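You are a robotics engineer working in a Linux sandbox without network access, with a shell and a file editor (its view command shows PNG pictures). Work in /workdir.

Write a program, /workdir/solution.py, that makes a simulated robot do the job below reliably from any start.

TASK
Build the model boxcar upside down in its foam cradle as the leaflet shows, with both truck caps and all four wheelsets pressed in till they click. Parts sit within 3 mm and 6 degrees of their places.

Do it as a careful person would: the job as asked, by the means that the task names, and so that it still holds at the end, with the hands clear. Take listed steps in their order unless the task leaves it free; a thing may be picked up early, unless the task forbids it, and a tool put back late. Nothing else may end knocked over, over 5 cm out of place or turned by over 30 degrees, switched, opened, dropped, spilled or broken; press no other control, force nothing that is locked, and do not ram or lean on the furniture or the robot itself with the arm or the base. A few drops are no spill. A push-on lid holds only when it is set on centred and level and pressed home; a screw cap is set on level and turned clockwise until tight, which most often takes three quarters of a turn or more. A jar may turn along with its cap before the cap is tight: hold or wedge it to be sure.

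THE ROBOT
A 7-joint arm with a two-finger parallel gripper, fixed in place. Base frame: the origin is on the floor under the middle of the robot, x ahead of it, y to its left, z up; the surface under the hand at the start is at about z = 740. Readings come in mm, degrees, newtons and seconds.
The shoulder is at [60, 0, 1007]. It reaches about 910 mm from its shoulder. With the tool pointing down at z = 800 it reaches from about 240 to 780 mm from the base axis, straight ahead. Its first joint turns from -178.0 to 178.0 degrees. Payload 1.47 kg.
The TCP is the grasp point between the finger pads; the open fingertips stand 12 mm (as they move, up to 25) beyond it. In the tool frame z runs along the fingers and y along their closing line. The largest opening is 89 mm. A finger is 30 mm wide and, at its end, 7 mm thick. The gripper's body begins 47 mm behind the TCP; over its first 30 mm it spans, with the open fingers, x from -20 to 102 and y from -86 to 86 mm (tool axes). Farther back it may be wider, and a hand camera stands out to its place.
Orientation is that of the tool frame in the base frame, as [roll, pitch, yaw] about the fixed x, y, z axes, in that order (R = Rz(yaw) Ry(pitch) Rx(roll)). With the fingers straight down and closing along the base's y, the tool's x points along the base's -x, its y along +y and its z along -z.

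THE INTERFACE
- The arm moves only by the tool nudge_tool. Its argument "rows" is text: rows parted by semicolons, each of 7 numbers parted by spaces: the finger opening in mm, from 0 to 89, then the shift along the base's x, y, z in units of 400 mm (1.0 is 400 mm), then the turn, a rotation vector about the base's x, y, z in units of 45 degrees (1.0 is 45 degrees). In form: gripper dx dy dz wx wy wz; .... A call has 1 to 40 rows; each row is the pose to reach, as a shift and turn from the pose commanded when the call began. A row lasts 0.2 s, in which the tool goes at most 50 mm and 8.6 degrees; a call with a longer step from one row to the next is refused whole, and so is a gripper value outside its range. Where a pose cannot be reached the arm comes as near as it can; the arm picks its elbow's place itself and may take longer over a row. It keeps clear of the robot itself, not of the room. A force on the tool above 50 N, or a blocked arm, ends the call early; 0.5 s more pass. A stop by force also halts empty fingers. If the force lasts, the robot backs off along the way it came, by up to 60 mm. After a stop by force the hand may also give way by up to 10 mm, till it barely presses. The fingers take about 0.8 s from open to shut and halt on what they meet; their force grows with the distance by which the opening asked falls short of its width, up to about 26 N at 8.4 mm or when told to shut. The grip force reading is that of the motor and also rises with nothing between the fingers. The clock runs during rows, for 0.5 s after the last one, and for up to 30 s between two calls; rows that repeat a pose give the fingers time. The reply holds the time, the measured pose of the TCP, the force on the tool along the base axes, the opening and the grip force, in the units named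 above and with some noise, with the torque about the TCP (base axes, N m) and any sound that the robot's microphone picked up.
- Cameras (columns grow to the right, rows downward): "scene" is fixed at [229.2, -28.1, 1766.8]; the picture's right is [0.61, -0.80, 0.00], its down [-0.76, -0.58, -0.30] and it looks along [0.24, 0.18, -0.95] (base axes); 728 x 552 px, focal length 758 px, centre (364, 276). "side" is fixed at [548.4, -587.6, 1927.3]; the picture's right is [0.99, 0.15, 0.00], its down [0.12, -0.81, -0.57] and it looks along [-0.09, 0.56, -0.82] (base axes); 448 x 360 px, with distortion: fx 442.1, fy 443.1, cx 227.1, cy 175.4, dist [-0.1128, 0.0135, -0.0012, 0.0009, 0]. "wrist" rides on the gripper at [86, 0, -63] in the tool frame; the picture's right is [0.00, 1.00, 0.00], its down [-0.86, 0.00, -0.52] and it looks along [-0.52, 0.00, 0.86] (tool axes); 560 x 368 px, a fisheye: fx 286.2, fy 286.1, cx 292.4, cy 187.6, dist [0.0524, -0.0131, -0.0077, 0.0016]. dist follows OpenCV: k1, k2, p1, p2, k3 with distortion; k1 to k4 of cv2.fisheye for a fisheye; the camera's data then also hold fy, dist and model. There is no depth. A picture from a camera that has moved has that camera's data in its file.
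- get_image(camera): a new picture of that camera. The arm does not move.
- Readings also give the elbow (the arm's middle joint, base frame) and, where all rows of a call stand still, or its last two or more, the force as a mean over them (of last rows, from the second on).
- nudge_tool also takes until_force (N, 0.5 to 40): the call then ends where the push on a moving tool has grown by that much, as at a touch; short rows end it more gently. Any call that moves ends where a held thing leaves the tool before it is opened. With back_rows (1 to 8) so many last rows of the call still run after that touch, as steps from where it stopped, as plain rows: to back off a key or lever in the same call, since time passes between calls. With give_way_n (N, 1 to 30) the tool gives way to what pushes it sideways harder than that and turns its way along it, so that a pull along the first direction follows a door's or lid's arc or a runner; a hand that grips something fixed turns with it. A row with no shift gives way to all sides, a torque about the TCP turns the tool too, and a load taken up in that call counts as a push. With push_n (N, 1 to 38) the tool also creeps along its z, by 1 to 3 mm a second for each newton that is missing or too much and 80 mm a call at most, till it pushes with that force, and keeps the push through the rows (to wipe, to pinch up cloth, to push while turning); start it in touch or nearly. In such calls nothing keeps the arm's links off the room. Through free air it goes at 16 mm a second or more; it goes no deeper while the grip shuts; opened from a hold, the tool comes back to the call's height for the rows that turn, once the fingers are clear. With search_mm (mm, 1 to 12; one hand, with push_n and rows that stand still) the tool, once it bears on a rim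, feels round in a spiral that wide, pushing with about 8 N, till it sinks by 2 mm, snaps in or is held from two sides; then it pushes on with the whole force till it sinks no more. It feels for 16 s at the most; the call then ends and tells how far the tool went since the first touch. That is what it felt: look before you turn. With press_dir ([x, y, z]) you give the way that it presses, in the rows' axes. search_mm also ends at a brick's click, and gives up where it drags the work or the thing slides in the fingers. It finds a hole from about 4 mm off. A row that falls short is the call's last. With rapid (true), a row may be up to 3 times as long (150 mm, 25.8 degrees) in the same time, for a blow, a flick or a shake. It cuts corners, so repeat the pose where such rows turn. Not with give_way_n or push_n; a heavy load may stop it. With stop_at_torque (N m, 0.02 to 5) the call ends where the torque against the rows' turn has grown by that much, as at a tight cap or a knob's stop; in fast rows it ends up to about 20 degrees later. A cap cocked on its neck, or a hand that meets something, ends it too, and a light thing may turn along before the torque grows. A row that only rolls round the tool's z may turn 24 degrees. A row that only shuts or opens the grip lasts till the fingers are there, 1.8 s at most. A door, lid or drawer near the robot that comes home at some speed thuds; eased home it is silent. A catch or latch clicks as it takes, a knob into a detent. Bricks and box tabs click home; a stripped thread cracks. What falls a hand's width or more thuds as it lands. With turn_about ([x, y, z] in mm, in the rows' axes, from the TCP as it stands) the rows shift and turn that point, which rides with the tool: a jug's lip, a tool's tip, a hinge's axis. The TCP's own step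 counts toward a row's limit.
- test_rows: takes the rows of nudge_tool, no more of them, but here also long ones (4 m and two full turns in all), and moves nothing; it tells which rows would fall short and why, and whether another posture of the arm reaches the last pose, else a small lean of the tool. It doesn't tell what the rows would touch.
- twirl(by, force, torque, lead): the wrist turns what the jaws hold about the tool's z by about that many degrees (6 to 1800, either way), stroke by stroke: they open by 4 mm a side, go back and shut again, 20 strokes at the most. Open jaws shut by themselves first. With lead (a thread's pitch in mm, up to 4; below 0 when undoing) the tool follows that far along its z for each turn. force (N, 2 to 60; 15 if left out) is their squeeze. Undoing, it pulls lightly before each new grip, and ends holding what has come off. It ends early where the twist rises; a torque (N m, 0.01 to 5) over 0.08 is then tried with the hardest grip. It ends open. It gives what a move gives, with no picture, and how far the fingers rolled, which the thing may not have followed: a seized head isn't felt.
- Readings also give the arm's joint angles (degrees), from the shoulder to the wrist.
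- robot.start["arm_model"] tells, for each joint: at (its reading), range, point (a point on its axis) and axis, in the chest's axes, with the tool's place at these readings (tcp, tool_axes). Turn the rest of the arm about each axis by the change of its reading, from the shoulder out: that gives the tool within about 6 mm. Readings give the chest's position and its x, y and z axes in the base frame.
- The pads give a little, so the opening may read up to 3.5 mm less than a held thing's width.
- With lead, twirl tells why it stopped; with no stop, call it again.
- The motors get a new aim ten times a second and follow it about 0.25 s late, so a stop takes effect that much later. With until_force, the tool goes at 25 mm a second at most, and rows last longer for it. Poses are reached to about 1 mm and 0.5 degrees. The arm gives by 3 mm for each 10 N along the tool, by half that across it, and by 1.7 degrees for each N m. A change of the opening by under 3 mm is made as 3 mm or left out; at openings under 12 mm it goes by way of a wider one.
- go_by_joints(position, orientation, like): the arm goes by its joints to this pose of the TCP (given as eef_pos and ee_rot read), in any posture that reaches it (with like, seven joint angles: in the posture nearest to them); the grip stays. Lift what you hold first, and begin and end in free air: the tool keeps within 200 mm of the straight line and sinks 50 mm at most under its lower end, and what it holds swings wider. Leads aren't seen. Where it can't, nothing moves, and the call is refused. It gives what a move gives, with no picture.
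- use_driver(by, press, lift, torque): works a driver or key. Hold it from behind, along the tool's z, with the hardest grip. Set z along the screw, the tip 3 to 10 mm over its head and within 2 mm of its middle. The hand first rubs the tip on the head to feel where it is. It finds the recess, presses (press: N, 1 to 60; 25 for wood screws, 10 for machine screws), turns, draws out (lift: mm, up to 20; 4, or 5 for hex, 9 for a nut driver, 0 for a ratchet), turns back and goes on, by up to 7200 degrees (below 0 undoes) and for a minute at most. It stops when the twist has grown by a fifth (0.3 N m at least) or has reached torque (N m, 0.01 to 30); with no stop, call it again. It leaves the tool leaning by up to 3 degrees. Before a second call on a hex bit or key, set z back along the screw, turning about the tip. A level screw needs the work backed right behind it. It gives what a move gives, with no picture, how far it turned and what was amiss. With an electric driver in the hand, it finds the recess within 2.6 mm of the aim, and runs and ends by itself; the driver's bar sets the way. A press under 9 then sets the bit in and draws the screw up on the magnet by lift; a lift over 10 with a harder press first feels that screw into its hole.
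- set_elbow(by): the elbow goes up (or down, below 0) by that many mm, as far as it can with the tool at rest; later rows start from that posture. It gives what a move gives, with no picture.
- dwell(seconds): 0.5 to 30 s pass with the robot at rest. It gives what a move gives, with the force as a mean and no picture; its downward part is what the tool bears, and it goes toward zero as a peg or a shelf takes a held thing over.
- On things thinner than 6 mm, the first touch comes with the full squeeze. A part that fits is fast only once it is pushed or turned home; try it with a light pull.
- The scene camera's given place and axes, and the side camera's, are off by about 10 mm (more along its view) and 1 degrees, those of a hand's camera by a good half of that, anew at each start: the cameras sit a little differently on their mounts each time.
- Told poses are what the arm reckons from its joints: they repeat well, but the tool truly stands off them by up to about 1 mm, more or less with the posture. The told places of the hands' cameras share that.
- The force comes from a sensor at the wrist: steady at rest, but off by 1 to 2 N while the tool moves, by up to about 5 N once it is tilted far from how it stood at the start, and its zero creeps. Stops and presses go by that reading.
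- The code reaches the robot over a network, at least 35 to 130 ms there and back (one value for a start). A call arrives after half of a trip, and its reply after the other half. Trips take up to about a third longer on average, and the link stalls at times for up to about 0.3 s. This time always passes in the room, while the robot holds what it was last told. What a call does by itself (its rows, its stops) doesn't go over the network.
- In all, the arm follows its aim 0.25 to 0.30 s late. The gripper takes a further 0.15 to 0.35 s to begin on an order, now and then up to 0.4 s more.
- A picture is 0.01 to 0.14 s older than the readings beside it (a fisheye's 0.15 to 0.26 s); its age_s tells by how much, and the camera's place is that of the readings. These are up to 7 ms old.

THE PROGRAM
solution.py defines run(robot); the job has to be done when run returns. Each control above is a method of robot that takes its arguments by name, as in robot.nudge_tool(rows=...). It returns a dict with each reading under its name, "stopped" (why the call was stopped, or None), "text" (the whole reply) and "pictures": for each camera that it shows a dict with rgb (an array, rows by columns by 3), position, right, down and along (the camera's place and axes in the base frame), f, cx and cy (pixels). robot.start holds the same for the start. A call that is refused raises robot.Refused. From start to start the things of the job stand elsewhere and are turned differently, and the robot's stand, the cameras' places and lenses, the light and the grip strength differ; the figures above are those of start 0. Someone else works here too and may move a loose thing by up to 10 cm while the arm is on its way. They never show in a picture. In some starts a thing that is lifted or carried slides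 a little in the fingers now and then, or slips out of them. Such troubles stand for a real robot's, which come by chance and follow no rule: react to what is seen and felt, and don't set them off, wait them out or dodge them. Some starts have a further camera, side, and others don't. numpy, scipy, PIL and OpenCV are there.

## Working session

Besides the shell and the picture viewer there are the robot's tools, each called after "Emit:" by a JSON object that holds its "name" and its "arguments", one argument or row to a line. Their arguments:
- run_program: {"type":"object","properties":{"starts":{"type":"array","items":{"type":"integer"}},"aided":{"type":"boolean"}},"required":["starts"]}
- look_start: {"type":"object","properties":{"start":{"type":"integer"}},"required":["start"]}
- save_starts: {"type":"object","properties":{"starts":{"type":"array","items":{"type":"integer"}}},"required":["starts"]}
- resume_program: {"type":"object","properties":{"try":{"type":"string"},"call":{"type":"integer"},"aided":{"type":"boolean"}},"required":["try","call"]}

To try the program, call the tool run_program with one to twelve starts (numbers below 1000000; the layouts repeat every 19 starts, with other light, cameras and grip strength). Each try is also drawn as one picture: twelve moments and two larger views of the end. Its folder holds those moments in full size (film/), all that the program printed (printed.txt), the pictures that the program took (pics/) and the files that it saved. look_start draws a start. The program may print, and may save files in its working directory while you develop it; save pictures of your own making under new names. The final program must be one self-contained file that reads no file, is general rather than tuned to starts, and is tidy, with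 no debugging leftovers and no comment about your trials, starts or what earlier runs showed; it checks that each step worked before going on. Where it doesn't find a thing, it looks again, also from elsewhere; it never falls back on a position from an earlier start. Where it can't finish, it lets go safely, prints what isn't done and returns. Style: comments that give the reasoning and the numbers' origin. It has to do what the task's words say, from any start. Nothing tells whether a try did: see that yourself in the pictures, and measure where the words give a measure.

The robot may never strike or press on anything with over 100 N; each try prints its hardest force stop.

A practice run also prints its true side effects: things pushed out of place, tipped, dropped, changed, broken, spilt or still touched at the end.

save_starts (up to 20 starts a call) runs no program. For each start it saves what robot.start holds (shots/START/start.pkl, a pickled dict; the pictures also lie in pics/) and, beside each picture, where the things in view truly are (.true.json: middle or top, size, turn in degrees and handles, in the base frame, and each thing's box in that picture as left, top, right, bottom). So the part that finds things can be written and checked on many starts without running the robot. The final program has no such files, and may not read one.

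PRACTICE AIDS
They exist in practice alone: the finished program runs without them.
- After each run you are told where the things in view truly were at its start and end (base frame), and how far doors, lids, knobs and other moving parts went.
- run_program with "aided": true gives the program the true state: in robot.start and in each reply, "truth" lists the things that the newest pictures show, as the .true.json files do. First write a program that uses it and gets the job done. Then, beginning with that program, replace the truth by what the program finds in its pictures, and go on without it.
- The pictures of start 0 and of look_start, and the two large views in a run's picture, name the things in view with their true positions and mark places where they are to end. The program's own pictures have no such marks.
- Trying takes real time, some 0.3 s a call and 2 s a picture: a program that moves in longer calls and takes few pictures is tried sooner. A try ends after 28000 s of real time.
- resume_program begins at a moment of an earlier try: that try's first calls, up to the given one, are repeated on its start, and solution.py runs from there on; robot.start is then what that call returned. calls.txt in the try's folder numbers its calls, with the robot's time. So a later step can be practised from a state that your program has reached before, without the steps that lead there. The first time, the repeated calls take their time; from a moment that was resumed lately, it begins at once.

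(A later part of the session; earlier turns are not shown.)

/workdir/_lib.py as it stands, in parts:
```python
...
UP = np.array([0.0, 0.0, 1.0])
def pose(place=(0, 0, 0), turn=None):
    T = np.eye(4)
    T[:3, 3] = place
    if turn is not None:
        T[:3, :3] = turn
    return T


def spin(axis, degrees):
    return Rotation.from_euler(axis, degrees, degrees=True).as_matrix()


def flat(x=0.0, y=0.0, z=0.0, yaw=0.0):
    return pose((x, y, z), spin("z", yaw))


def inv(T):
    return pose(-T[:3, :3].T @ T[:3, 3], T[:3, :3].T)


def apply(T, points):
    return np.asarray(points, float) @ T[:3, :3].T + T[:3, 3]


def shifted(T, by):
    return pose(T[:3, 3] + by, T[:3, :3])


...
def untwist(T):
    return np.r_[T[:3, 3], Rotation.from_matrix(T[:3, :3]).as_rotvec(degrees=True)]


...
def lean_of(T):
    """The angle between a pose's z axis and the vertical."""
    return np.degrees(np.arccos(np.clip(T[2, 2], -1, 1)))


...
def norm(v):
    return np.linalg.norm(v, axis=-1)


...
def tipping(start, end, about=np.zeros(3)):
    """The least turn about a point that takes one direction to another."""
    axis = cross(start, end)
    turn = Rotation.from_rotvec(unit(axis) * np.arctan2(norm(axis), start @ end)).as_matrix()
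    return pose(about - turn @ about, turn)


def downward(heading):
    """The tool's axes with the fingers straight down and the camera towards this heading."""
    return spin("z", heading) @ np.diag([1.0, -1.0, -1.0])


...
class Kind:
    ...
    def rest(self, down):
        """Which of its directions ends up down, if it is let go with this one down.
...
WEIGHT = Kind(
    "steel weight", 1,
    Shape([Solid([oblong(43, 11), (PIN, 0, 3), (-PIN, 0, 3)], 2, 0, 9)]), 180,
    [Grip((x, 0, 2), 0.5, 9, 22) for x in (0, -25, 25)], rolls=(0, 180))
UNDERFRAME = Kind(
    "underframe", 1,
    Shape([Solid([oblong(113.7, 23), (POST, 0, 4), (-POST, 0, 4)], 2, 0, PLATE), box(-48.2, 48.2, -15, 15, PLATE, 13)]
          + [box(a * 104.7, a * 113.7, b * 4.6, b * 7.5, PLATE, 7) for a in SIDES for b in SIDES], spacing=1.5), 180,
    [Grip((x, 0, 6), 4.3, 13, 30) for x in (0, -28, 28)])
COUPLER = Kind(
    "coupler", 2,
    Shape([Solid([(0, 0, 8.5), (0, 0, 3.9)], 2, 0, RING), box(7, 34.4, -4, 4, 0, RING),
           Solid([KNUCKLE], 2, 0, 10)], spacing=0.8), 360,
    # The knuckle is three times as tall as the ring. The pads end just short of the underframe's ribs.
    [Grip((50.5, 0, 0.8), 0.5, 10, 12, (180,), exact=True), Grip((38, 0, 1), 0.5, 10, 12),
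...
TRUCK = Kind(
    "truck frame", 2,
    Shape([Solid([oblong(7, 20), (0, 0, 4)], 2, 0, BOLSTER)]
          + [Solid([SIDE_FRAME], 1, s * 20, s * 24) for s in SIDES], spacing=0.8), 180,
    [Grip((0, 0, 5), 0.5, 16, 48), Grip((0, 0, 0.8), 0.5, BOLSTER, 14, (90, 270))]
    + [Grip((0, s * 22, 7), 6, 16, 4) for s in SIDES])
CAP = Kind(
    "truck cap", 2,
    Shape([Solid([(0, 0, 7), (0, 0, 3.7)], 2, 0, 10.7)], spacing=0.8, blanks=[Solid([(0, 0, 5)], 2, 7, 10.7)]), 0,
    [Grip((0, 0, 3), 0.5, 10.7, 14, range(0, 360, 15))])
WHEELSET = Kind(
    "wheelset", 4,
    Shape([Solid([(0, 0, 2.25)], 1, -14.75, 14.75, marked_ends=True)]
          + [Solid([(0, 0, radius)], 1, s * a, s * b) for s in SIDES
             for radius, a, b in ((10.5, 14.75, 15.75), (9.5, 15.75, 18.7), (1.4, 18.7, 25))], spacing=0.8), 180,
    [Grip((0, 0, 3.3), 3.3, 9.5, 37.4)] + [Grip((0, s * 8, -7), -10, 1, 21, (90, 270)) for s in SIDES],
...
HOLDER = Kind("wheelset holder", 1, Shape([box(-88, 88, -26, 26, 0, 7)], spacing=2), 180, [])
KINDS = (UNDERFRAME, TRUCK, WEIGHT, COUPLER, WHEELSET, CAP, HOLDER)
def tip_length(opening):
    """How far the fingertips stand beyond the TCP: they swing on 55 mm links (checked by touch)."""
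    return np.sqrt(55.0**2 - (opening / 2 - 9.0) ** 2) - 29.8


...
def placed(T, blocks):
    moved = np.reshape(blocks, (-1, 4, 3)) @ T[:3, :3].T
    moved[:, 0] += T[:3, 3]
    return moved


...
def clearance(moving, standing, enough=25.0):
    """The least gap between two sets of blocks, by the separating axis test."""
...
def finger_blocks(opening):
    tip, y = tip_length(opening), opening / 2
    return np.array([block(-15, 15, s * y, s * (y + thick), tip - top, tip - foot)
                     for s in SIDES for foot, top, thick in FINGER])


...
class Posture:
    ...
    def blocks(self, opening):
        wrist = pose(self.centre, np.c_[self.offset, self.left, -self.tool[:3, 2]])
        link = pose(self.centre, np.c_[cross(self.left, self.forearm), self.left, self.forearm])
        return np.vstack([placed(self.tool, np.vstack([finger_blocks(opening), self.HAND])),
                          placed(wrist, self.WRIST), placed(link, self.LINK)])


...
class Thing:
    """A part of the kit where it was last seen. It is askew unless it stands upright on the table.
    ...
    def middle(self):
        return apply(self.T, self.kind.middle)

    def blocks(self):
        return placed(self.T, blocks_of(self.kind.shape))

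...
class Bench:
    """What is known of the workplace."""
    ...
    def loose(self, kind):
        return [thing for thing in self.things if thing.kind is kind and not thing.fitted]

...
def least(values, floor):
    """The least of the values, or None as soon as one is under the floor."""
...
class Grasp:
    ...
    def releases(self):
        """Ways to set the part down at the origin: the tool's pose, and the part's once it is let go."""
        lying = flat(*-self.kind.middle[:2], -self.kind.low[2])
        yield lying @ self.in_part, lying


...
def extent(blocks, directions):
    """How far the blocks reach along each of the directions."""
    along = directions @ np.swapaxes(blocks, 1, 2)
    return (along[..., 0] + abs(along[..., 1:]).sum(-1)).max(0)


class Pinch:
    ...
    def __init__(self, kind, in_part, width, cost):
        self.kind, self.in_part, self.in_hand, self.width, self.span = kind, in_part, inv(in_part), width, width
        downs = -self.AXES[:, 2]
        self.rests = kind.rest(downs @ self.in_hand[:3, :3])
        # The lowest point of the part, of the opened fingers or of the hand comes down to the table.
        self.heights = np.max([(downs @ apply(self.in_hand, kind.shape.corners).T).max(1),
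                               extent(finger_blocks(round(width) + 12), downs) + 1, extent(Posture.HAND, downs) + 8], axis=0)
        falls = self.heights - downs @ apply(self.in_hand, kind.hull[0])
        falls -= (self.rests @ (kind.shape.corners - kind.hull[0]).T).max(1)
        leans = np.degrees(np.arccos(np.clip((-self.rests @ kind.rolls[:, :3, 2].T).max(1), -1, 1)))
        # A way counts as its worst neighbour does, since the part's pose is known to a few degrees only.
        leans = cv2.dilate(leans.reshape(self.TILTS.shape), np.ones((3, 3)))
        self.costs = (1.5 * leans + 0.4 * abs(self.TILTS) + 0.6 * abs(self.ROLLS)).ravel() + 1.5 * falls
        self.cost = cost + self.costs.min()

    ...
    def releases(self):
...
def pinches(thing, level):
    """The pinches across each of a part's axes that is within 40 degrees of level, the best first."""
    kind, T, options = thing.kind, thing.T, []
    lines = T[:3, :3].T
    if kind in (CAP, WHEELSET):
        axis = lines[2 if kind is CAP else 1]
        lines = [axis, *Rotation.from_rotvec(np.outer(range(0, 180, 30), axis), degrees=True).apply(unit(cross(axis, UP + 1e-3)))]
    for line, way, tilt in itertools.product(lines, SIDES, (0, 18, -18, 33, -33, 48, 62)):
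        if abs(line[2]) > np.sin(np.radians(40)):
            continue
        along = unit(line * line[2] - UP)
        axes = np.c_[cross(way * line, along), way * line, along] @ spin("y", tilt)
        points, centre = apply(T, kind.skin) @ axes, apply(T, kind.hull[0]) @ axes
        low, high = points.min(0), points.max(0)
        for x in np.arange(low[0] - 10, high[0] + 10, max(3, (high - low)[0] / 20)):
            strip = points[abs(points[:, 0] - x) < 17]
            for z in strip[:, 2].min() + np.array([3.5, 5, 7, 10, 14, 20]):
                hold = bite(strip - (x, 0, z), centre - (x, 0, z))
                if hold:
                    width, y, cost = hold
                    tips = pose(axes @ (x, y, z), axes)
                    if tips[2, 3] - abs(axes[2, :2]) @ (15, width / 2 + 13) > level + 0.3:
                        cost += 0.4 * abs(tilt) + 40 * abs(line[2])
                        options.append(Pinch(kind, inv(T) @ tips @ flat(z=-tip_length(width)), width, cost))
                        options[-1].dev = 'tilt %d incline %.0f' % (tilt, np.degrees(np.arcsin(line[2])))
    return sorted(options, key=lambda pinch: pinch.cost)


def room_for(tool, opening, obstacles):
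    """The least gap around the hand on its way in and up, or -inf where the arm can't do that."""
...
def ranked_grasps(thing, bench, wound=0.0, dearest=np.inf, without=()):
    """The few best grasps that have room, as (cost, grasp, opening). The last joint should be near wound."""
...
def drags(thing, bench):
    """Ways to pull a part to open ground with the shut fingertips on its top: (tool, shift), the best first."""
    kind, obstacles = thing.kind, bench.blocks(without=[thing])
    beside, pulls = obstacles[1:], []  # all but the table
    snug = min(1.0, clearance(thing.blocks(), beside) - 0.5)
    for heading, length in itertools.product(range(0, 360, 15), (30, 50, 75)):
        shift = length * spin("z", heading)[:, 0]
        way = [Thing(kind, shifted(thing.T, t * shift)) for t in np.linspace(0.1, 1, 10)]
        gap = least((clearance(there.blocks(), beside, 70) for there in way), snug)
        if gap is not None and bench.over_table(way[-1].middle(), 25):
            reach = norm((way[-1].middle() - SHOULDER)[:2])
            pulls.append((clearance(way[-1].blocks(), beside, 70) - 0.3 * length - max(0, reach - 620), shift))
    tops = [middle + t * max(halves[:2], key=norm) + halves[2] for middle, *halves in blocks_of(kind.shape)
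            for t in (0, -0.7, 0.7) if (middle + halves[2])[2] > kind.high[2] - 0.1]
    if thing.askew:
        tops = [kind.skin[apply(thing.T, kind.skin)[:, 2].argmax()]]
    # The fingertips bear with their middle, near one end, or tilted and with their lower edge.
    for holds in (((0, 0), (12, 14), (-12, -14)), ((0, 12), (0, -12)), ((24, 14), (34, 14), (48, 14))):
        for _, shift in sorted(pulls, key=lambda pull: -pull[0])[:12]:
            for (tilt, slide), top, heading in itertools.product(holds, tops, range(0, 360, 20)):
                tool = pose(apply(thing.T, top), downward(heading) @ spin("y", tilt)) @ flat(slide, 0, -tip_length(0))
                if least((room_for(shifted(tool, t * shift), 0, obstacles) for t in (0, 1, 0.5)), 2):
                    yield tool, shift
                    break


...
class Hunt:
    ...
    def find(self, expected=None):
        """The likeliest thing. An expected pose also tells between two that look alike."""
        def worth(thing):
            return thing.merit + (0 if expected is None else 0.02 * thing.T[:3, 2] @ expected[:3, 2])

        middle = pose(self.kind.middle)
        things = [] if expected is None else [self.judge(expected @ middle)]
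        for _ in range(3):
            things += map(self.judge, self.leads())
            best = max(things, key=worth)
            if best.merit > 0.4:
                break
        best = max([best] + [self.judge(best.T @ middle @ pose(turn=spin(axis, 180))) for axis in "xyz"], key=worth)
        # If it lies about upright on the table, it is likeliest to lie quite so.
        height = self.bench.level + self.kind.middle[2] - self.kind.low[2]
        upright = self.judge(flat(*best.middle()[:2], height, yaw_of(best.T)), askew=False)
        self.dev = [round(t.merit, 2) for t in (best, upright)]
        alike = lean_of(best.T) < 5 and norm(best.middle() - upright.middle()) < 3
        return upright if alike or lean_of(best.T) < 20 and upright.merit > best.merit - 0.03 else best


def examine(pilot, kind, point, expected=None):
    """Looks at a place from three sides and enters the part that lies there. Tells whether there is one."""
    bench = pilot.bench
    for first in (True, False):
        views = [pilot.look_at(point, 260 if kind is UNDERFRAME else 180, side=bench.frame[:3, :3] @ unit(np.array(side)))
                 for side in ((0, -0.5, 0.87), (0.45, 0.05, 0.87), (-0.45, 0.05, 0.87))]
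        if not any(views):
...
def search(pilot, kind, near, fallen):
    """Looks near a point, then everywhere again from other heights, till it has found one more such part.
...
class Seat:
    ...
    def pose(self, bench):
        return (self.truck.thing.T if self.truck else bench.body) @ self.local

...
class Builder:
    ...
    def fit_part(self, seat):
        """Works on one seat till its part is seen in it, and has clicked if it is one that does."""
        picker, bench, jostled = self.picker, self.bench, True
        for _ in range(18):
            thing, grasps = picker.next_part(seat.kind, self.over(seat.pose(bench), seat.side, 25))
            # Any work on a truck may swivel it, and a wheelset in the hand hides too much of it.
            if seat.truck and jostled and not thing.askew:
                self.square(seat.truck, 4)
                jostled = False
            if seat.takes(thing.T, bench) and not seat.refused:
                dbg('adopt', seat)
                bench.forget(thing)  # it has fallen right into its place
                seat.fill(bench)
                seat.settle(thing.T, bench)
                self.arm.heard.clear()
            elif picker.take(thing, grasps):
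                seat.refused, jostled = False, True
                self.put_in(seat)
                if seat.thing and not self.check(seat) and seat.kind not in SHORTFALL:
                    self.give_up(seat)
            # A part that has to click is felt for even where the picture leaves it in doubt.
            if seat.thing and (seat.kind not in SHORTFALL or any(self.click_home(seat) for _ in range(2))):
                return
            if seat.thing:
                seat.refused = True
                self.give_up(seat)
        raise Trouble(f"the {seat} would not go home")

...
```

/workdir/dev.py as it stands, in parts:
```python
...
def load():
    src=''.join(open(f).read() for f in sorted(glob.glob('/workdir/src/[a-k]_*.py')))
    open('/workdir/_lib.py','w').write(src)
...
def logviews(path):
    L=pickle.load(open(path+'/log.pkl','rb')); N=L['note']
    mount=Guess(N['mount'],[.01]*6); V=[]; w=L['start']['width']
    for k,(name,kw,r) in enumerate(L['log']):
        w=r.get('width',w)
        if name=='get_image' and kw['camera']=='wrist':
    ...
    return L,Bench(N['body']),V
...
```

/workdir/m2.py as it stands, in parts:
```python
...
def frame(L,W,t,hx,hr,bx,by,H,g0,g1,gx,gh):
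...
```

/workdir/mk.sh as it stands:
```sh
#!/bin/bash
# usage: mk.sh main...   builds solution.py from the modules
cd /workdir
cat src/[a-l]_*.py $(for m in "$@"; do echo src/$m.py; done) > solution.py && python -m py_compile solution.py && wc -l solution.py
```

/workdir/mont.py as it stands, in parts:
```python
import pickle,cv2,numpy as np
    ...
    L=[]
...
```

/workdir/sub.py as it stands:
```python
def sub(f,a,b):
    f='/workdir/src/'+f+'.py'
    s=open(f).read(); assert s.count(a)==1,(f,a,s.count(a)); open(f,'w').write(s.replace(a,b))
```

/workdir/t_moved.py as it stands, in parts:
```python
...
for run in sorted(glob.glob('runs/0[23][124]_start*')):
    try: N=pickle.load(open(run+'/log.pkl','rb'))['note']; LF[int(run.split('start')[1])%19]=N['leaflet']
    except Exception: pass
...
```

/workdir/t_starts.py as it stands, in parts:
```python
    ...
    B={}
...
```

View /workdir/v/a.png

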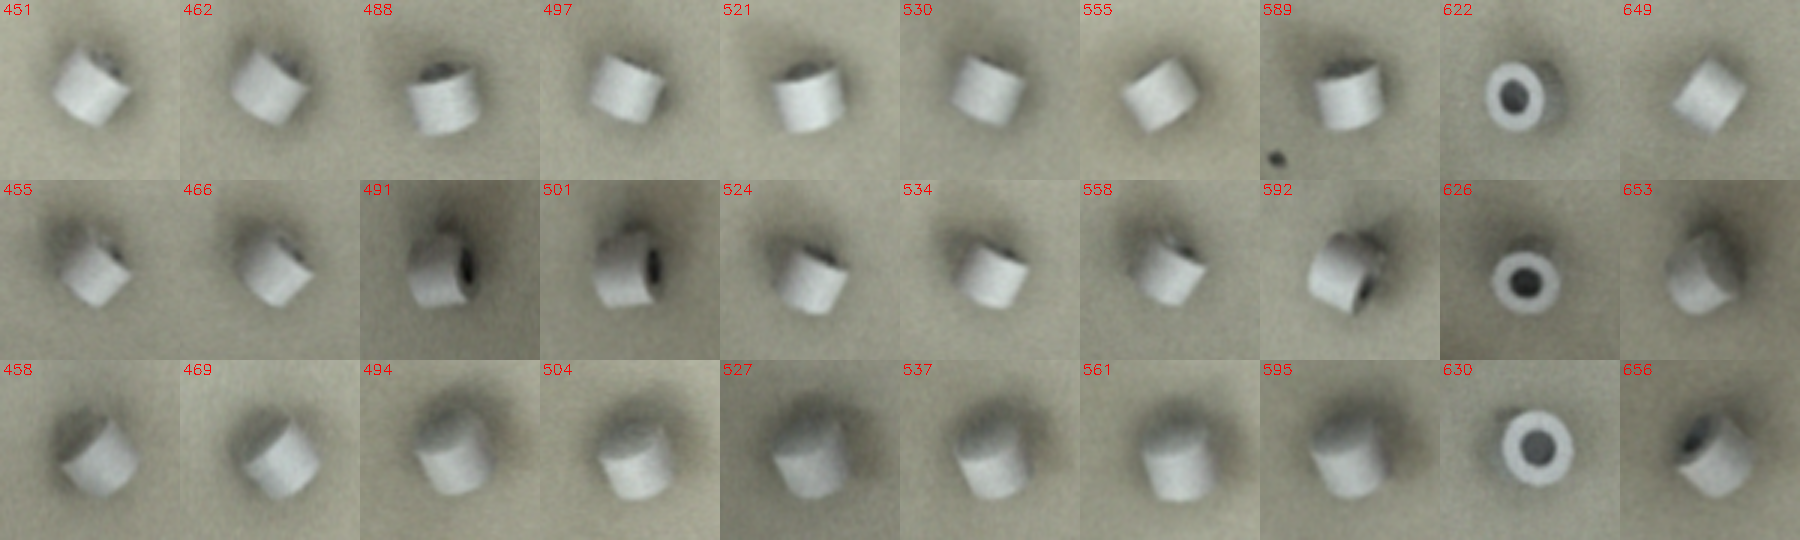

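```bash
cd /workdir && python - <<'E'
from sub import sub
sub('i_stray','''        alike = lean_of(best.T) < 5 and norm(best.middle() - upright.middle()) < 3
        return upright if alike or lean_of(best.T) < 20 and upright.merit > best.merit - 0.03 else best
''','''        alike = lean_of(best.T) < 5 and norm(best.middle() - upright.middle()) < 3
        if alike or lean_of(best.T) < 20 and upright.merit > best.merit - 0.03:
            return upright
        # Shading can put a fit out by 15 degrees, but with nothing to lean on, a part lies on one of its faces.
        down = best.T[:3, :3] @ self.kind.rest(-best.T[2, :3])
        rested = tipping(down, -UP, best.middle()) @ best.T
        if down[2] < -0.93 and lean_of(rested) > 20 and clearance(best.blocks(), self.bench.blocks()[1:]) > 2:
            best.T = shifted(rested, (self.bench.level - apply(rested, self.kind.shape.corners)[:, 2].min()) * UP)
        return best
''')
sub('i_grasp','''        # A way counts as its worst neighbour does, since the part's pose is known to a few degrees only.
        leans = cv2.dilate(leans.reshape(self.TILTS.shape), np.ones((3, 3)))
        self.costs = (1.5 * leans + 0.4 * abs(self.TILTS) + 0.6 * abs(self.ROLLS)).ravel() + 1.5 * falls
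''','''        # A way counts as its worst neighbours do, since the part's pose is known to some degrees only.
        near, far = (cv2.dilate(leans.reshape(self.TILTS.shape), np.ones((n, n))) for n in (3, 5))
        self.costs = (near + far / 2 + self.TILTS**2 / 90 + 0.6 * abs(self.ROLLS)).ravel() + 1.5 * falls
''')
sub('i_grasp','''cost += 0.4 * abs(tilt) + 40''','''cost += tilt**2 / 120 + 40''')
sub('i_grasp','''    # The fingertips bear with their middle, near one end, or tilted and with their lower edge.
    for holds in (((0, 0), (12, 14), (-12, -14)), ((0, 12), (0, -12)), ((24, 14), (34, 14), (48, 14))):
        for _, shift in sorted(pulls, key=lambda pull: -pull[0])[:12]:
            for (tilt, slide), top, heading in itertools.product(holds, tops, range(0, 360, 20)):
                tool = pose(apply(thing.T, top), downward(heading) @ spin("y", tilt)) @ flat(slide, 0, -tip_length(0))
                if least((room_for(shifted(tool, t * shift), 0, obstacles) for t in (0, 1, 0.5)), 2):
                    yield tool, shift
                    break
''','''    # The fingertips, 30 by 14 mm, bear with their middle, near one end, or leaning and with their lowest edge.
    for holds, rolls in ((((0, 0), (12, 14), (-12, -14)), (0,)),
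                         (((0, 12), (0, -12), (24, 14), (-24, -14), (34, 14), (48, 14)), (0,)),
                         (((0, 0), (12, 14), (-12, -14), (24, 14), (-24, -14), (40, 14)), (12, -12, 24, -24))):
        tools = (pose(apply(thing.T, top), downward(heading) @ spin("xy", (roll, tilt)))
                 @ flat(slide, -6 * np.sign(roll), -tip_length(0))
                 for roll, (tilt, slide), top, heading in itertools.product(rolls, holds, tops, range(0, 360, 20)))
        tools = [tool for tool in tools if room_for(tool, 0, obstacles) > 2][:40] if pulls else []
        for _, shift in sorted(pulls, key=lambda pull: -pull[0]):
            for tool in tools:
                if least((room_for(shifted(tool, t * shift), 0, obstacles) for t in (1, 0.5)), 2):
                    yield tool, shift
                    break
''')
sub('k_build','for _ in range(18):','for _ in range(25):')
E
cat > t_326b.py <<'E'
from dev import *
import _lib,time
L,b,V=logviews('runs/037_start326'); N=L['note']; b.leaflet=N['leaflet']
K={k.name:k for k in KINDS}
c,th=N['states'][-1]
b.things=[Thing(K[n],T,s,f) for n,T,s,f in th]
F=inv(b.frame); w=b.loose(WEIGHT)[0]
t=time.time()
for tool,shift in itertools.islice(drags(w,b),6): print(apply(F,tool[:3,3]),F[:3,:3]@tool[:3,2],F[:3,:3]@shift,round(time.time()-t,1))
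# lowest corner check
for roll,tilt,slide in ((12,0,0),(-24,24,14),(12,-24,-14)):
    T=pose((0,0,0),downward(30)@spin('xy',(roll,tilt)))@flat(slide,-6*np.sign(roll),-tip_length(0))
    print(extent(placed(T,finger_blocks(0)),-UP[None]))
# cap flips
for lean in (180,90):
    T=b.frame@flat(0,-120,0,20)@pose(turn=spin('x',lean)); T=shifted(T,(b.level-apply(T,CAP.shape.corners)[:,2].min())*UP)
    t=Thing(CAP,T); t.askew=True; b.things=[t]
    for c,g,o in ranked_grasps(t,b):
        print(lean,round(c),g,[(round(180-lean_of(tool)),round(lean_of(tool@g.in_hand)),round(lean_of(l))) for tool,l in g.releases()])
E
python t_326b.py; cat t_pinch.py | head -40
```

```text
[-236.87   65.2    37.04] [ 0.17  0.37 -0.91] [-35.37 -35.34  -0.  ] 0.9
[-236.87   65.2    37.04] [ 0.17  0.37 -0.91] [-43.31 -24.98  -0.  ] 0.9
[-249.98   92.3    37.04] [ 0.17  0.37 -0.91] [-25.02 -43.29  -0.  ] 0.9
[-236.87   65.2    37.04] [ 0.17  0.37 -0.91] [-37.53 -64.93  -0.  ] 0.9
[-249.98   92.3    37.04] [ 0.17  0.37 -0.91] [-12.97 -48.29   0.  ] 0.9
[-249.98   92.3    37.04] [ 0.17  0.37 -0.91] [-21.22 -21.2   -0.  ] 0.9
[0.21]
[0.78]
[0.6]
180 179 pinch w14 tilt -33 incline -0 cost 178 rel 163 [(35, 112, 90), (36, 112, 90), (42, 105, 90), (42, 105, 90), (44, 107, 90), (52, 96, 90), (40, 116, 90), (21, 142, 180)]
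180 179 pinch w14 tilt 48 incline 0 cost 171 rel 147 [(21, 111, 90), (22, 111, 90), (28, 104, 90), (29, 104, 90), (34, 107, 90), (44, 98, 90), (53, 89, 90), (31, 157, 180)]
180 179 pinch w14 tilt 48 incline -0 cost 171 rel 147 [(21, 111, 90), (22, 111, 90), (28, 104, 90), (29, 104, 90), (34, 107, 90), (44, 98, 90), (53, 89, 90), (31, 157, 180)]
180 179 pinch w14 tilt -33 incline 0 cost 178 rel 163 [(35, 112, 90), (36, 112, 90), (42, 105, 90), (42, 105, 90), (44, 107, 90), (52, 96, 90), (40, 116, 90), (21, 142, 180)]
90 43 pinch w14 tilt 0 incline 0 cost 40 rel 39 [(56, 34, 0), (56, 34, 0), (57, 34, 0), (63, 27, 0), (63, 34, 0), (52, 41, 0), (16, 76, 90), (36, 83, 90)]
90 46 pinch w14 tilt 0 incline 0 cost 43 rel 42 [(56, 34, 0), (56, 34, 0), (57, 34, 0), (63, 27, 0), (63, 34, 0), (70, 20, 0), (10, 97, 90), (34, 69, 90)]
90 47 pinch w14 tilt 0 incline 0 cost 44 rel 39 [(56, 34, 0), (56, 34, 0), (57, 34, 0), (63, 27, 0), (63, 34, 0), (52, 41, 0), (16, 76, 90), (35, 90, 90)]
90 50 pinch w14 tilt 0 incline 0 cost 47 rel 46 [(56, 34, 0), (56, 34, 0), (57, 34, 0), (63, 27, 0), (63, 34, 0), (70, 20, 0), (21, 69, 90), (36, 83, 90)]
from drops import *
import time
D=drops()
for i in eval(sys.argv[1]):
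    d=D[i]; b=d['bench']; k=d['kind']
    h=Hunt(k,d['views'][-3:],b); m,th=max((h.find(np.array(d['truth']['centre']),45) for _ in range(1)),key=lambda r:r[0]); b.things.append(th)
    t0=time.time(); G=ranked_grasps(th,b)
    print(i,k.name,'merit %.2f'%m,th.askew,round(lean_of(th.T)),apply(inv(b.frame),th.middle()).round(),'%.1fs'%(time.time()-t0))
    for c,g,o in G[:2]:
        tool,lying=next(g.releases()); print('    ',round(c),g,o,'| release lean',round(180-lean_of(tool)),'height',round(tool[2,3]),'->',round(lean_of(k.righted(lying))))
    if not G: print('    drags',len(list(itertools.islice(drags(th,b),4))))
```

```bash
cd /workdir && cat >> t_326b.py <<'E'
seen=set()
for g in pinches(t,b.level):
    k=(g.dev,round(g.costs.min()))
    if k not in seen and len(seen)<14:
        seen.add(k); tool=g.tool(t.T); print(g,'room',round(room_for(tool,26,b.blocks(without=[t])),1),[(round(180-lean_of(tool)),round(lean_of(tool@g.in_hand)),round(lean_of(l))) for tool,l in g.releases()][:2], 'tips z',round(apply(tool,(0,0,tip_length(14)))[2]-b.level,1))
E
python t_326b.py | tail -14
```

```text
pinch w14 tilt 33 incline 0 cost 21 rel 11 room -inf [(21, 36, 0), (28, 29, 0)] tips z 9.1
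pinch w14 tilt -33 incline 0 cost 21 rel 11 room -inf [(21, 36, 0), (28, 29, 0)] tips z 9.4
pinch w14 tilt 33 incline 0 cost 24 rel 13 room -inf [(21, 36, 0), (22, 36, 0)] tips z 10.7
pinch w14 tilt -18 incline 0 cost 25 rel 21 room -inf [(35, 37, 0), (36, 37, 0)] tips z 5.2
pinch w14 tilt 48 incline 0 cost 25 rel 5 room -inf [(7, 35, 0), (14, 28, 0)] tips z 12.2
pinch w14 tilt -33 incline 0 cost 26 rel 13 room -inf [(21, 36, 0), (22, 36, 0)] tips z 11.0
pinch w14 tilt 48 incline 0 cost 26 rel 7 room -inf [(7, 35, 0), (14, 28, 0)] tips z 11.8
pinch w14 tilt -18 incline 0 cost 27 rel 24 room -inf [(35, 37, 0), (36, 37, 0)] tips z 6.1
pinch w14 tilt 18 incline 0 cost 28 rel 24 room -inf [(35, 37, 0), (36, 37, 0)] tips z 5.6
pinch w14 tilt 33 incline 0 cost 30 rel 20 room -inf [(21, 36, 0), (22, 36, 0)] tips z 9.0
pinch w14 tilt -18 incline 0 cost 30 rel 26 room -inf [(35, 37, 0), (36, 37, 0)] tips z 7.0
pinch w14 tilt -33 incline 0 cost 30 rel 20 room -inf [(21, 36, 0), (22, 36, 0)] tips z 9.3
pinch w14 tilt 18 incline 0 cost 30 rel 27 room -inf [(35, 37, 0), (36, 37, 0)] tips z 6.6
pinch w14 tilt -18 incline 0 cost 32 rel 29 room -inf [(35, 37, 0), (36, 37, 0)] tips z 7.9
```

```bash
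cd /workdir && cat > t_all.py <<'E'
from t_starts import *
from cases import truth_of
rng=np.random.default_rng(0); order=[WEIGHT,UNDERFRAME,COUPLER,TRUCK,CAP,WHEELSET]
LF={}
for run in sorted(glob.glob('runs/03[1367]_start*')):
    try: N=pickle.load(open(run+'/log.pkl','rb'))['note']; K={k.name:k for k in KINDS}; LF[int(run.split('start')[1])%19]=(N['body'],N['leaflet'],[(K[n],T) for n,T,s,f in N['states'][0][1] if s>.5])
    except Exception: pass
pickle.dump({s:(a,b,[(k.name,T) for k,T in c]) for s,(a,b,c) in LF.items()},open('v/lf.pkl','wb'))
for s in sorted(LF):
    body,leaf,things=LF[s]; out={}
    for dx,dy in ((0,0),(4,-3),(-4,-3)):
        b=Bench(body); b.leaflet=leaf@flat(dx,dy); ALL=[Thing(k,T) for k,T in things]
        for i,t in enumerate(ALL):
            if t.kind is HOLDER: continue
            b.things=[o for o in ALL if o.kind is HOLDER or order.index(o.kind)>=order.index(t.kind)]
            G=ranked_grasps(t,b); what='f' if G and G[0][1].fits else 'R' if G else 'D' if next(drags(t,b),None) else 'NONE'
            out.setdefault((t.kind.name[-7:],*apply(inv(b.frame),t.middle())[:2].round().astype(int).tolist()),[]).append(what)
    print(s,len(out),{k:''.join(v) for k,v in out.items() if set(v)!={'f'}},flush=True)
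E
(timeout 560 python t_moved.py 1 500 > v/m1.txt 2>&1 &); timeout 560 python t_all.py; sleep 20; cat v/m1.txt
```

```text
0 12 {('k frame', 240, 65): 'RRR', ('coupler', -251, -31): 'RRR', ('uck cap', -277, 67): 'RfR'}
1 12 {(' weight', -193, 92): 'RfR', ('uck cap', -371, -15): 'RRR'}
2 12 {('k frame', 305, 123): 'RRR', ('k frame', 381, 26): 'RRR'}
3 12 {('k frame', 109, -71): 'RRR', ('coupler', -62, -74): 'RRR', (' weight', -251, 90): 'DRD', ('heelset', 257, 106): 'RRR', ('heelset', 384, 111): 'RRR'}
4 12 {('k frame', 391, -67): 'RRR', ('heelset', 263, 103): 'RRR'}
5 12 {}
6 12 {(' weight', -293, 111): 'ffR', ('coupler', -69, -77): 'RRR'}
7 12 {('k frame', 326, 149): 'RRR'}
8 12 {('k frame', 273, 148): 'RRR', ('coupler', -149, 10): 'DDD', ('heelset', 361, 12): 'RRR'}
9 12 {('coupler', -140, -92): 'RRR', ('coupler', -287, -14): 'RRR', ('heelset', 281, 155): 'RRR', ('uck cap', -388, 3): 'RRR'}
10 12 {('heelset', 196, 18): 'RRR', ('heelset', 342, 36): 'RRR'}
11 12 {('k frame', 265, 75): 'RRR', ('heelset', 381, 45): 'RRR'}
12 12 {('erframe', -42, -87): 'RRR', ('coupler', -149, -181): 'RRR', ('heelset', 314, 120): 'fRf'}
13 12 {('k frame', 372, 131): 'RRR', ('coupler', -12, -55): 'RRR', ('uck cap', -359, 103): 'RRR'}
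14 12 {('k frame', 300, 30): 'RRR', (' weight', -265, 110): 'RRD'}
15 12 {('k frame', 245, 61): 'RRR'}
16 12 {('k frame', 298, 118): 'RRR', ('coupler', -375, 81): 'RRR', ('heelset', 391, -111): 'RRR'}
17 12 {('k frame', 246, 101): 'RRR', ('heelset', 348, 130): 'RRR'}
18 12 {('k frame', 380, 59): 'RRR', ('uck cap', -184, 41): 'RRR'}
9 truck cap [-274.  191.] -3 reach 718
10 wheelset [397.  92.] -56 reach 901
{'fits': 394, 'regrasp': 96, 'drag': 5, 'none': 2}
```

```bash
cd /workdir && cat runs/037*/dev.txt | grep sunk | awk '{k=$3" "$4; if($NF>2.6) m[k]++; n[k]++} END{for(k in n) print k,m[k]+0,n[k]}'; grep -H "sunk" runs/037*/dev.txt | awk '$NF>2.6' | cut -c9-100; grep -H "give up\|no way\|put back\|drag\|adopt" runs/037*/dev.txt | grep -v 326 | cut -c9-130; ./mk.sh y0 z_log
```

```text
underframe -0.24 0 1
underframe 0.08 0 1
underframe -0.26 0 1
underframe -0.35 0 1
underframe 0.4 0 1
wheelset at 5 49
underframe -0.36 0 1
steel weight 0 11
underframe 18.47 1 1
underframe 0.58 0 1
truck frame 3 24
underframe 0.11 0 1
underframe 0.03 0 1
truck cap 2 24
coupler at 14 34
underframe -0.03 0 1
underframe -0.22 0 1
_start313/dev.txt:159 sunk coupler at the right end 15.17
_start313/dev.txt:166 sunk coupler at the right end 15.51
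_start315/dev.txt:108 sunk coupler at the left end 15.35
_start315/dev.txt:115 sunk coupler at the left end 15.25
_start323/dev.txt:115 sunk coupler at the left end 15.29
_start323/dev.txt:163 sunk coupler at the right end 17.23
_start323/dev.txt:741 sunk wheelset at the left end 4.17
_start323/dev.txt:748 sunk wheelset at the left end 2.63
_start323/dev.txt:758 sunk wheelset at the left end 2.75
_start324/dev.txt:154 sunk coupler at the right end 16.0
_start324/dev.txt:161 sunk coupler at the right end 16.28
_start324/dev.txt:168 sunk coupler at the right end 4.68
_start325/dev.txt:112 sunk coupler at the left end 4.47
_start327/dev.txt:170 sunk truck frame at the left end 10.85
_start327/dev.txt:275 sunk truck cap at the right end 4.52
_start328/dev.txt:283 sunk truck cap at the right end 4.51
_start330/dev.txt:83 sunk underframe 18.47
_start330/dev.txt:123 sunk coupler at the left end 15.13
_start330/dev.txt:205 sunk truck frame at the left end 11.06
_start330/dev.txt:212 sunk truck frame at the left end 11.51
_start330/dev.txt:434 sunk wheelset at the right end 4.17
_start331/dev.txt:109 sunk coupler at the left end 15.43
_start331/dev.txt:487 sunk wheelset at the right end 4.92
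_start332/dev.txt:187 sunk coupler at the right end 15.49
_start332/dev.txt:201 sunk coupler at the right end 15.34
_start331/dev.txt:139 drag coupler [-75.   0.   0.] None [-74.99  -0.22  -0.4 ]
2512 solution.py
```

```bash
cd /workdir && cat > t_coup.py <<'E'
from dev import *
for run in sorted(sum((glob.glob('runs/%s*'%p) for p in sys.argv[2:]),[])):
    L=pickle.load(open(run+'/log.pkl','rb')); lines=open(run+'/dev.txt').read().splitlines()
    for l in lines:
        w=l.split()
        if w[1]=='measure': hand=np.array(re.search(r'hand \[(.*)\]',l).group(1).split(),float); slack=np.array(re.search(r'slack \[(.*?)\]',l).group(1).split(),float); ag=w[-1]
        if w[1]=='off': off=np.array(re.search(r'\[(.*)\]',l).group(1).split(),float); c0=int(w[0])
        if w[1]=='sunk' and sys.argv[1] in l:
            c=int(w[0]); R=[L['log'][k-1][2] for k in (c0-1,c)]
            T0,T1=[pose(r['eef_pos'],Rotation.from_euler('xyz',r['ee_rot'],degrees=True).as_matrix()) for r in R]
            drift=untwist(inv(T0)@T1); left=off-drift
            print(run[14:],c,'L' if 'left' in l else 'R',w[-1].rjust(5),'left',left[[0,1,4,5]].round(1),'hand',hand.round(1),ag,'slack',slack[:2].round(1),'tq',np.round(R[1]['wrist_torque'],2) if 0 else '')
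E
python t_coup.py coupler 037
```

```text
313 121 L   1.1 left [ 0.2 -0.4 -0.1  0. ] hand [ 0.   0.   0.6 -0.   0.7 -0.7] 0.88 slack [ 0.2 -0. ] tq 
313 159 R 15.17 left [ 0.4 -0.1  0.1 -0. ] hand [-0.6 -0.1  0.9  0.   0.5 -0.7] 0.91 slack [-0.1 -0.2] tq 
313 166 R 15.51 left [-0.2 -0.2  0.2 -0.1] hand [-0.6 -0.1  0.9  0.   0.5 -0.7] 0.91 slack [-0.1 -0.3] tq 
313 173 R  0.85 left [ 0.2  0.3 -0.3 -0.1] hand [-0.5 -0.   0.8  0.1  0.5 -0.7] 0.91 slack [ 0.  -0.2] tq 
315 108 L 15.35 left [ 0.  -0.1  0.3  0.3] hand [ 0.7 -0.   0.8  0.   0.7 -0.6] 0.89 slack [1.3 0. ] tq 
315 115 L 15.25 left [-0.   0.  -0.1  0.2] hand [ 0.8  0.   0.6  0.1  0.7 -0.7] 0.9 slack [1.2 0.2] tq 
315 122 L  1.44 left [-0.1 -0.1  0.1 -0.3] hand [ 0.8  0.   0.7  0.   0.8 -0.7] 0.9 slack [1.1 0.2] tq 
315 208 R   1.2 left [-0.2  0.2 -0.1  0. ] hand [-1.5  0.5  1.8 -0.1  1.3 -1.5] 0.91 slack [-0.4  0.5] tq 
323 115 L 15.29 left [ 0.   0.7 -0.1 -0.2] hand [-0.6 -0.   1.6  0.   1.1 -0.4] 0.88 slack [0.3 0.1] tq 
323 125 L  0.66 left [-0.1  0.3  0.  -0.1] hand [-0.5 -0.   1.4  0.   1.  -0.4] 0.9 slack [0.7 0. ] tq 
323 163 R 17.23 left [-0.3 -0.  -0.1 -0. ] hand [-0.  -0.1 -0.2 -0.  -0.8 -0.4] 0.85 slack [-0.5  0. ] tq 
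323 173 R  2.11 left [-0.1  0.4 -0.1 -0. ] hand [-0.  -0.1 -0.2 -0.  -0.8 -0.5] 0.87 slack [-0.2 -0.2] tq 
324 127 L  1.11 left [ 0.2  0.  -0.3 -0.2] hand [-0.4  0.   1.9  0.   1.  -0.1] 0.85 slack [-0.8 -0.2] tq 
324 154 R  16.0 left [ 0.2 -0.1 -0.2 -0.2] hand [-2.2 -0.4  1.8  0.   1.2  0.2] 0.83 slack [-0.4  0. ] tq 
324 161 R 16.28 left [ 0.4 -0.  -0.2 -0.2] hand [-2.2 -0.4  1.8  0.   1.2  0.3] 0.82 slack [-0.2  0.2] tq 
324 168 R  4.68 left [-1.1  0.2  1.8 -0.2] hand [-2.2  0.2  0.5  0.1 -0.5 -0.4] 0.83 slack [-0.2  0.1] tq 
325 112 L  4.47 left [ 0.2  0.3  0.3 -0.1] hand [-0.3  1.1  0.4  0.   0.5 -0.4] 0.88 slack [0.1 0. ] tq 
325 178 R  1.79 left [ 0.4 -0.5  0.2  0.2] hand [-0.7  0.9  0.6  0.   0.5 -0.3] 0.9 slack [-0.   0.2] tq 
327 116 L  1.14 left [-0.1 -0.   0.1  0.1] hand [ 1.4 -0.   1.5 -0.   0.4 -0. ] 0.93 slack [ 0.8 -0.1] tq 
327 146 R  0.79 left [ 0.3  0.2  0.  -0.1] hand [ 0.4  0.3  1.5 -0.1  0.6 -0.6] 0.93 slack [-0.4 -0.4] tq 
328 140 L  0.88 left [ 0.2  0.5  0.2 -0.1] hand [-0.8 -0.5  1.4  0.   1.8  0.5] 0.8 slack [2. 0.] tq 
328 177 R  1.92 left [ 0.2  0.3  0.2 -0.1] hand [-1.3 -0.2  2.   0.   2.1 -0.1] 0.82 slack [-0.3 -0.2] tq 
329 115 L  0.67 left [-0.1 -0.6 -0.6 -0.2] hand [-0.5  1.6  1.4  0.   1.1 -2.7] 0.87 slack [0.4 0. ] tq 
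329 152 R   2.1 left [ 0.6 -0.5 -0.6 -0. ] hand [-1.1  0.3 -0.8  0.1 -2.6 -0.8] 0.85 slack [-0.5 -0.5] tq 
330 123 L 15.13 left [ 0.2  0.5 -0.1  0. ] hand [-0.7  0.5  1.2 -0.   0.7 -0.7] 0.85 slack [1.5 0.8] tq 
330 133 L  0.49 left [ 0.1  0.  -0.1  0. ] hand [-0.6  0.4  1.1 -0.   0.7 -0.7] 0.87 slack [1.3 0.7] tq 
330 180 R  2.07 left [-0.1 -0.2 -0.2  0.1] hand [-1.2  0.2 -0.4  0.1 -0.8 -0.5] 0.9 slack [-0.2 -0.1] tq 
331 109 L 15.43 left [ 0.4  0.5 -0.  -0.2] hand [-0.4 -0.1  1.6 -0.   0.8  0. ] 0.87 slack [-0.6 -0.3] tq 
331 123 L  1.17 left [-0.4  0.3 -0.1 -0.2] hand [-0.4  0.   1.5 -0.   0.8 -0. ] 0.89 slack [-0.8 -0.4] tq 
331 206 R  0.84 left [ 0.3 -0.6 -0.4  0. ] hand [-1.9 -0.4  0.9 -0.   0.6  0.5] 0.9 slack [-0.5 -0. ] tq 
332 142 L  0.85 left [ 0.1  0.7 -0.1 -0. ] hand [-0.6  0.1  1.4 -0.   0.8  0.6] 0.9 slack [0.5 0. ] tq 
332 187 R 15.49 left [ 0.5 -0.3  0.2  0. ] hand [-0.4  0.3  1.6 -0.1  1.3  0.2] 0.89 slack [-0.1 -0.2] tq 
332 201 R 15.34 left [ 0.5 -0.2 -0.2 -0.2] hand [-0.3  0.3  1.5 -0.1  1.3  0.1] 0.9 slack [-0.3 -0.2] tq 
332 208 R  0.82 left [ 0.2 -0.3 -0.3  0.3] hand [-0.4  0.4  1.7 -0.1  1.4  0. ] 0.89 slack [-0.1 -0.3] tq 
```

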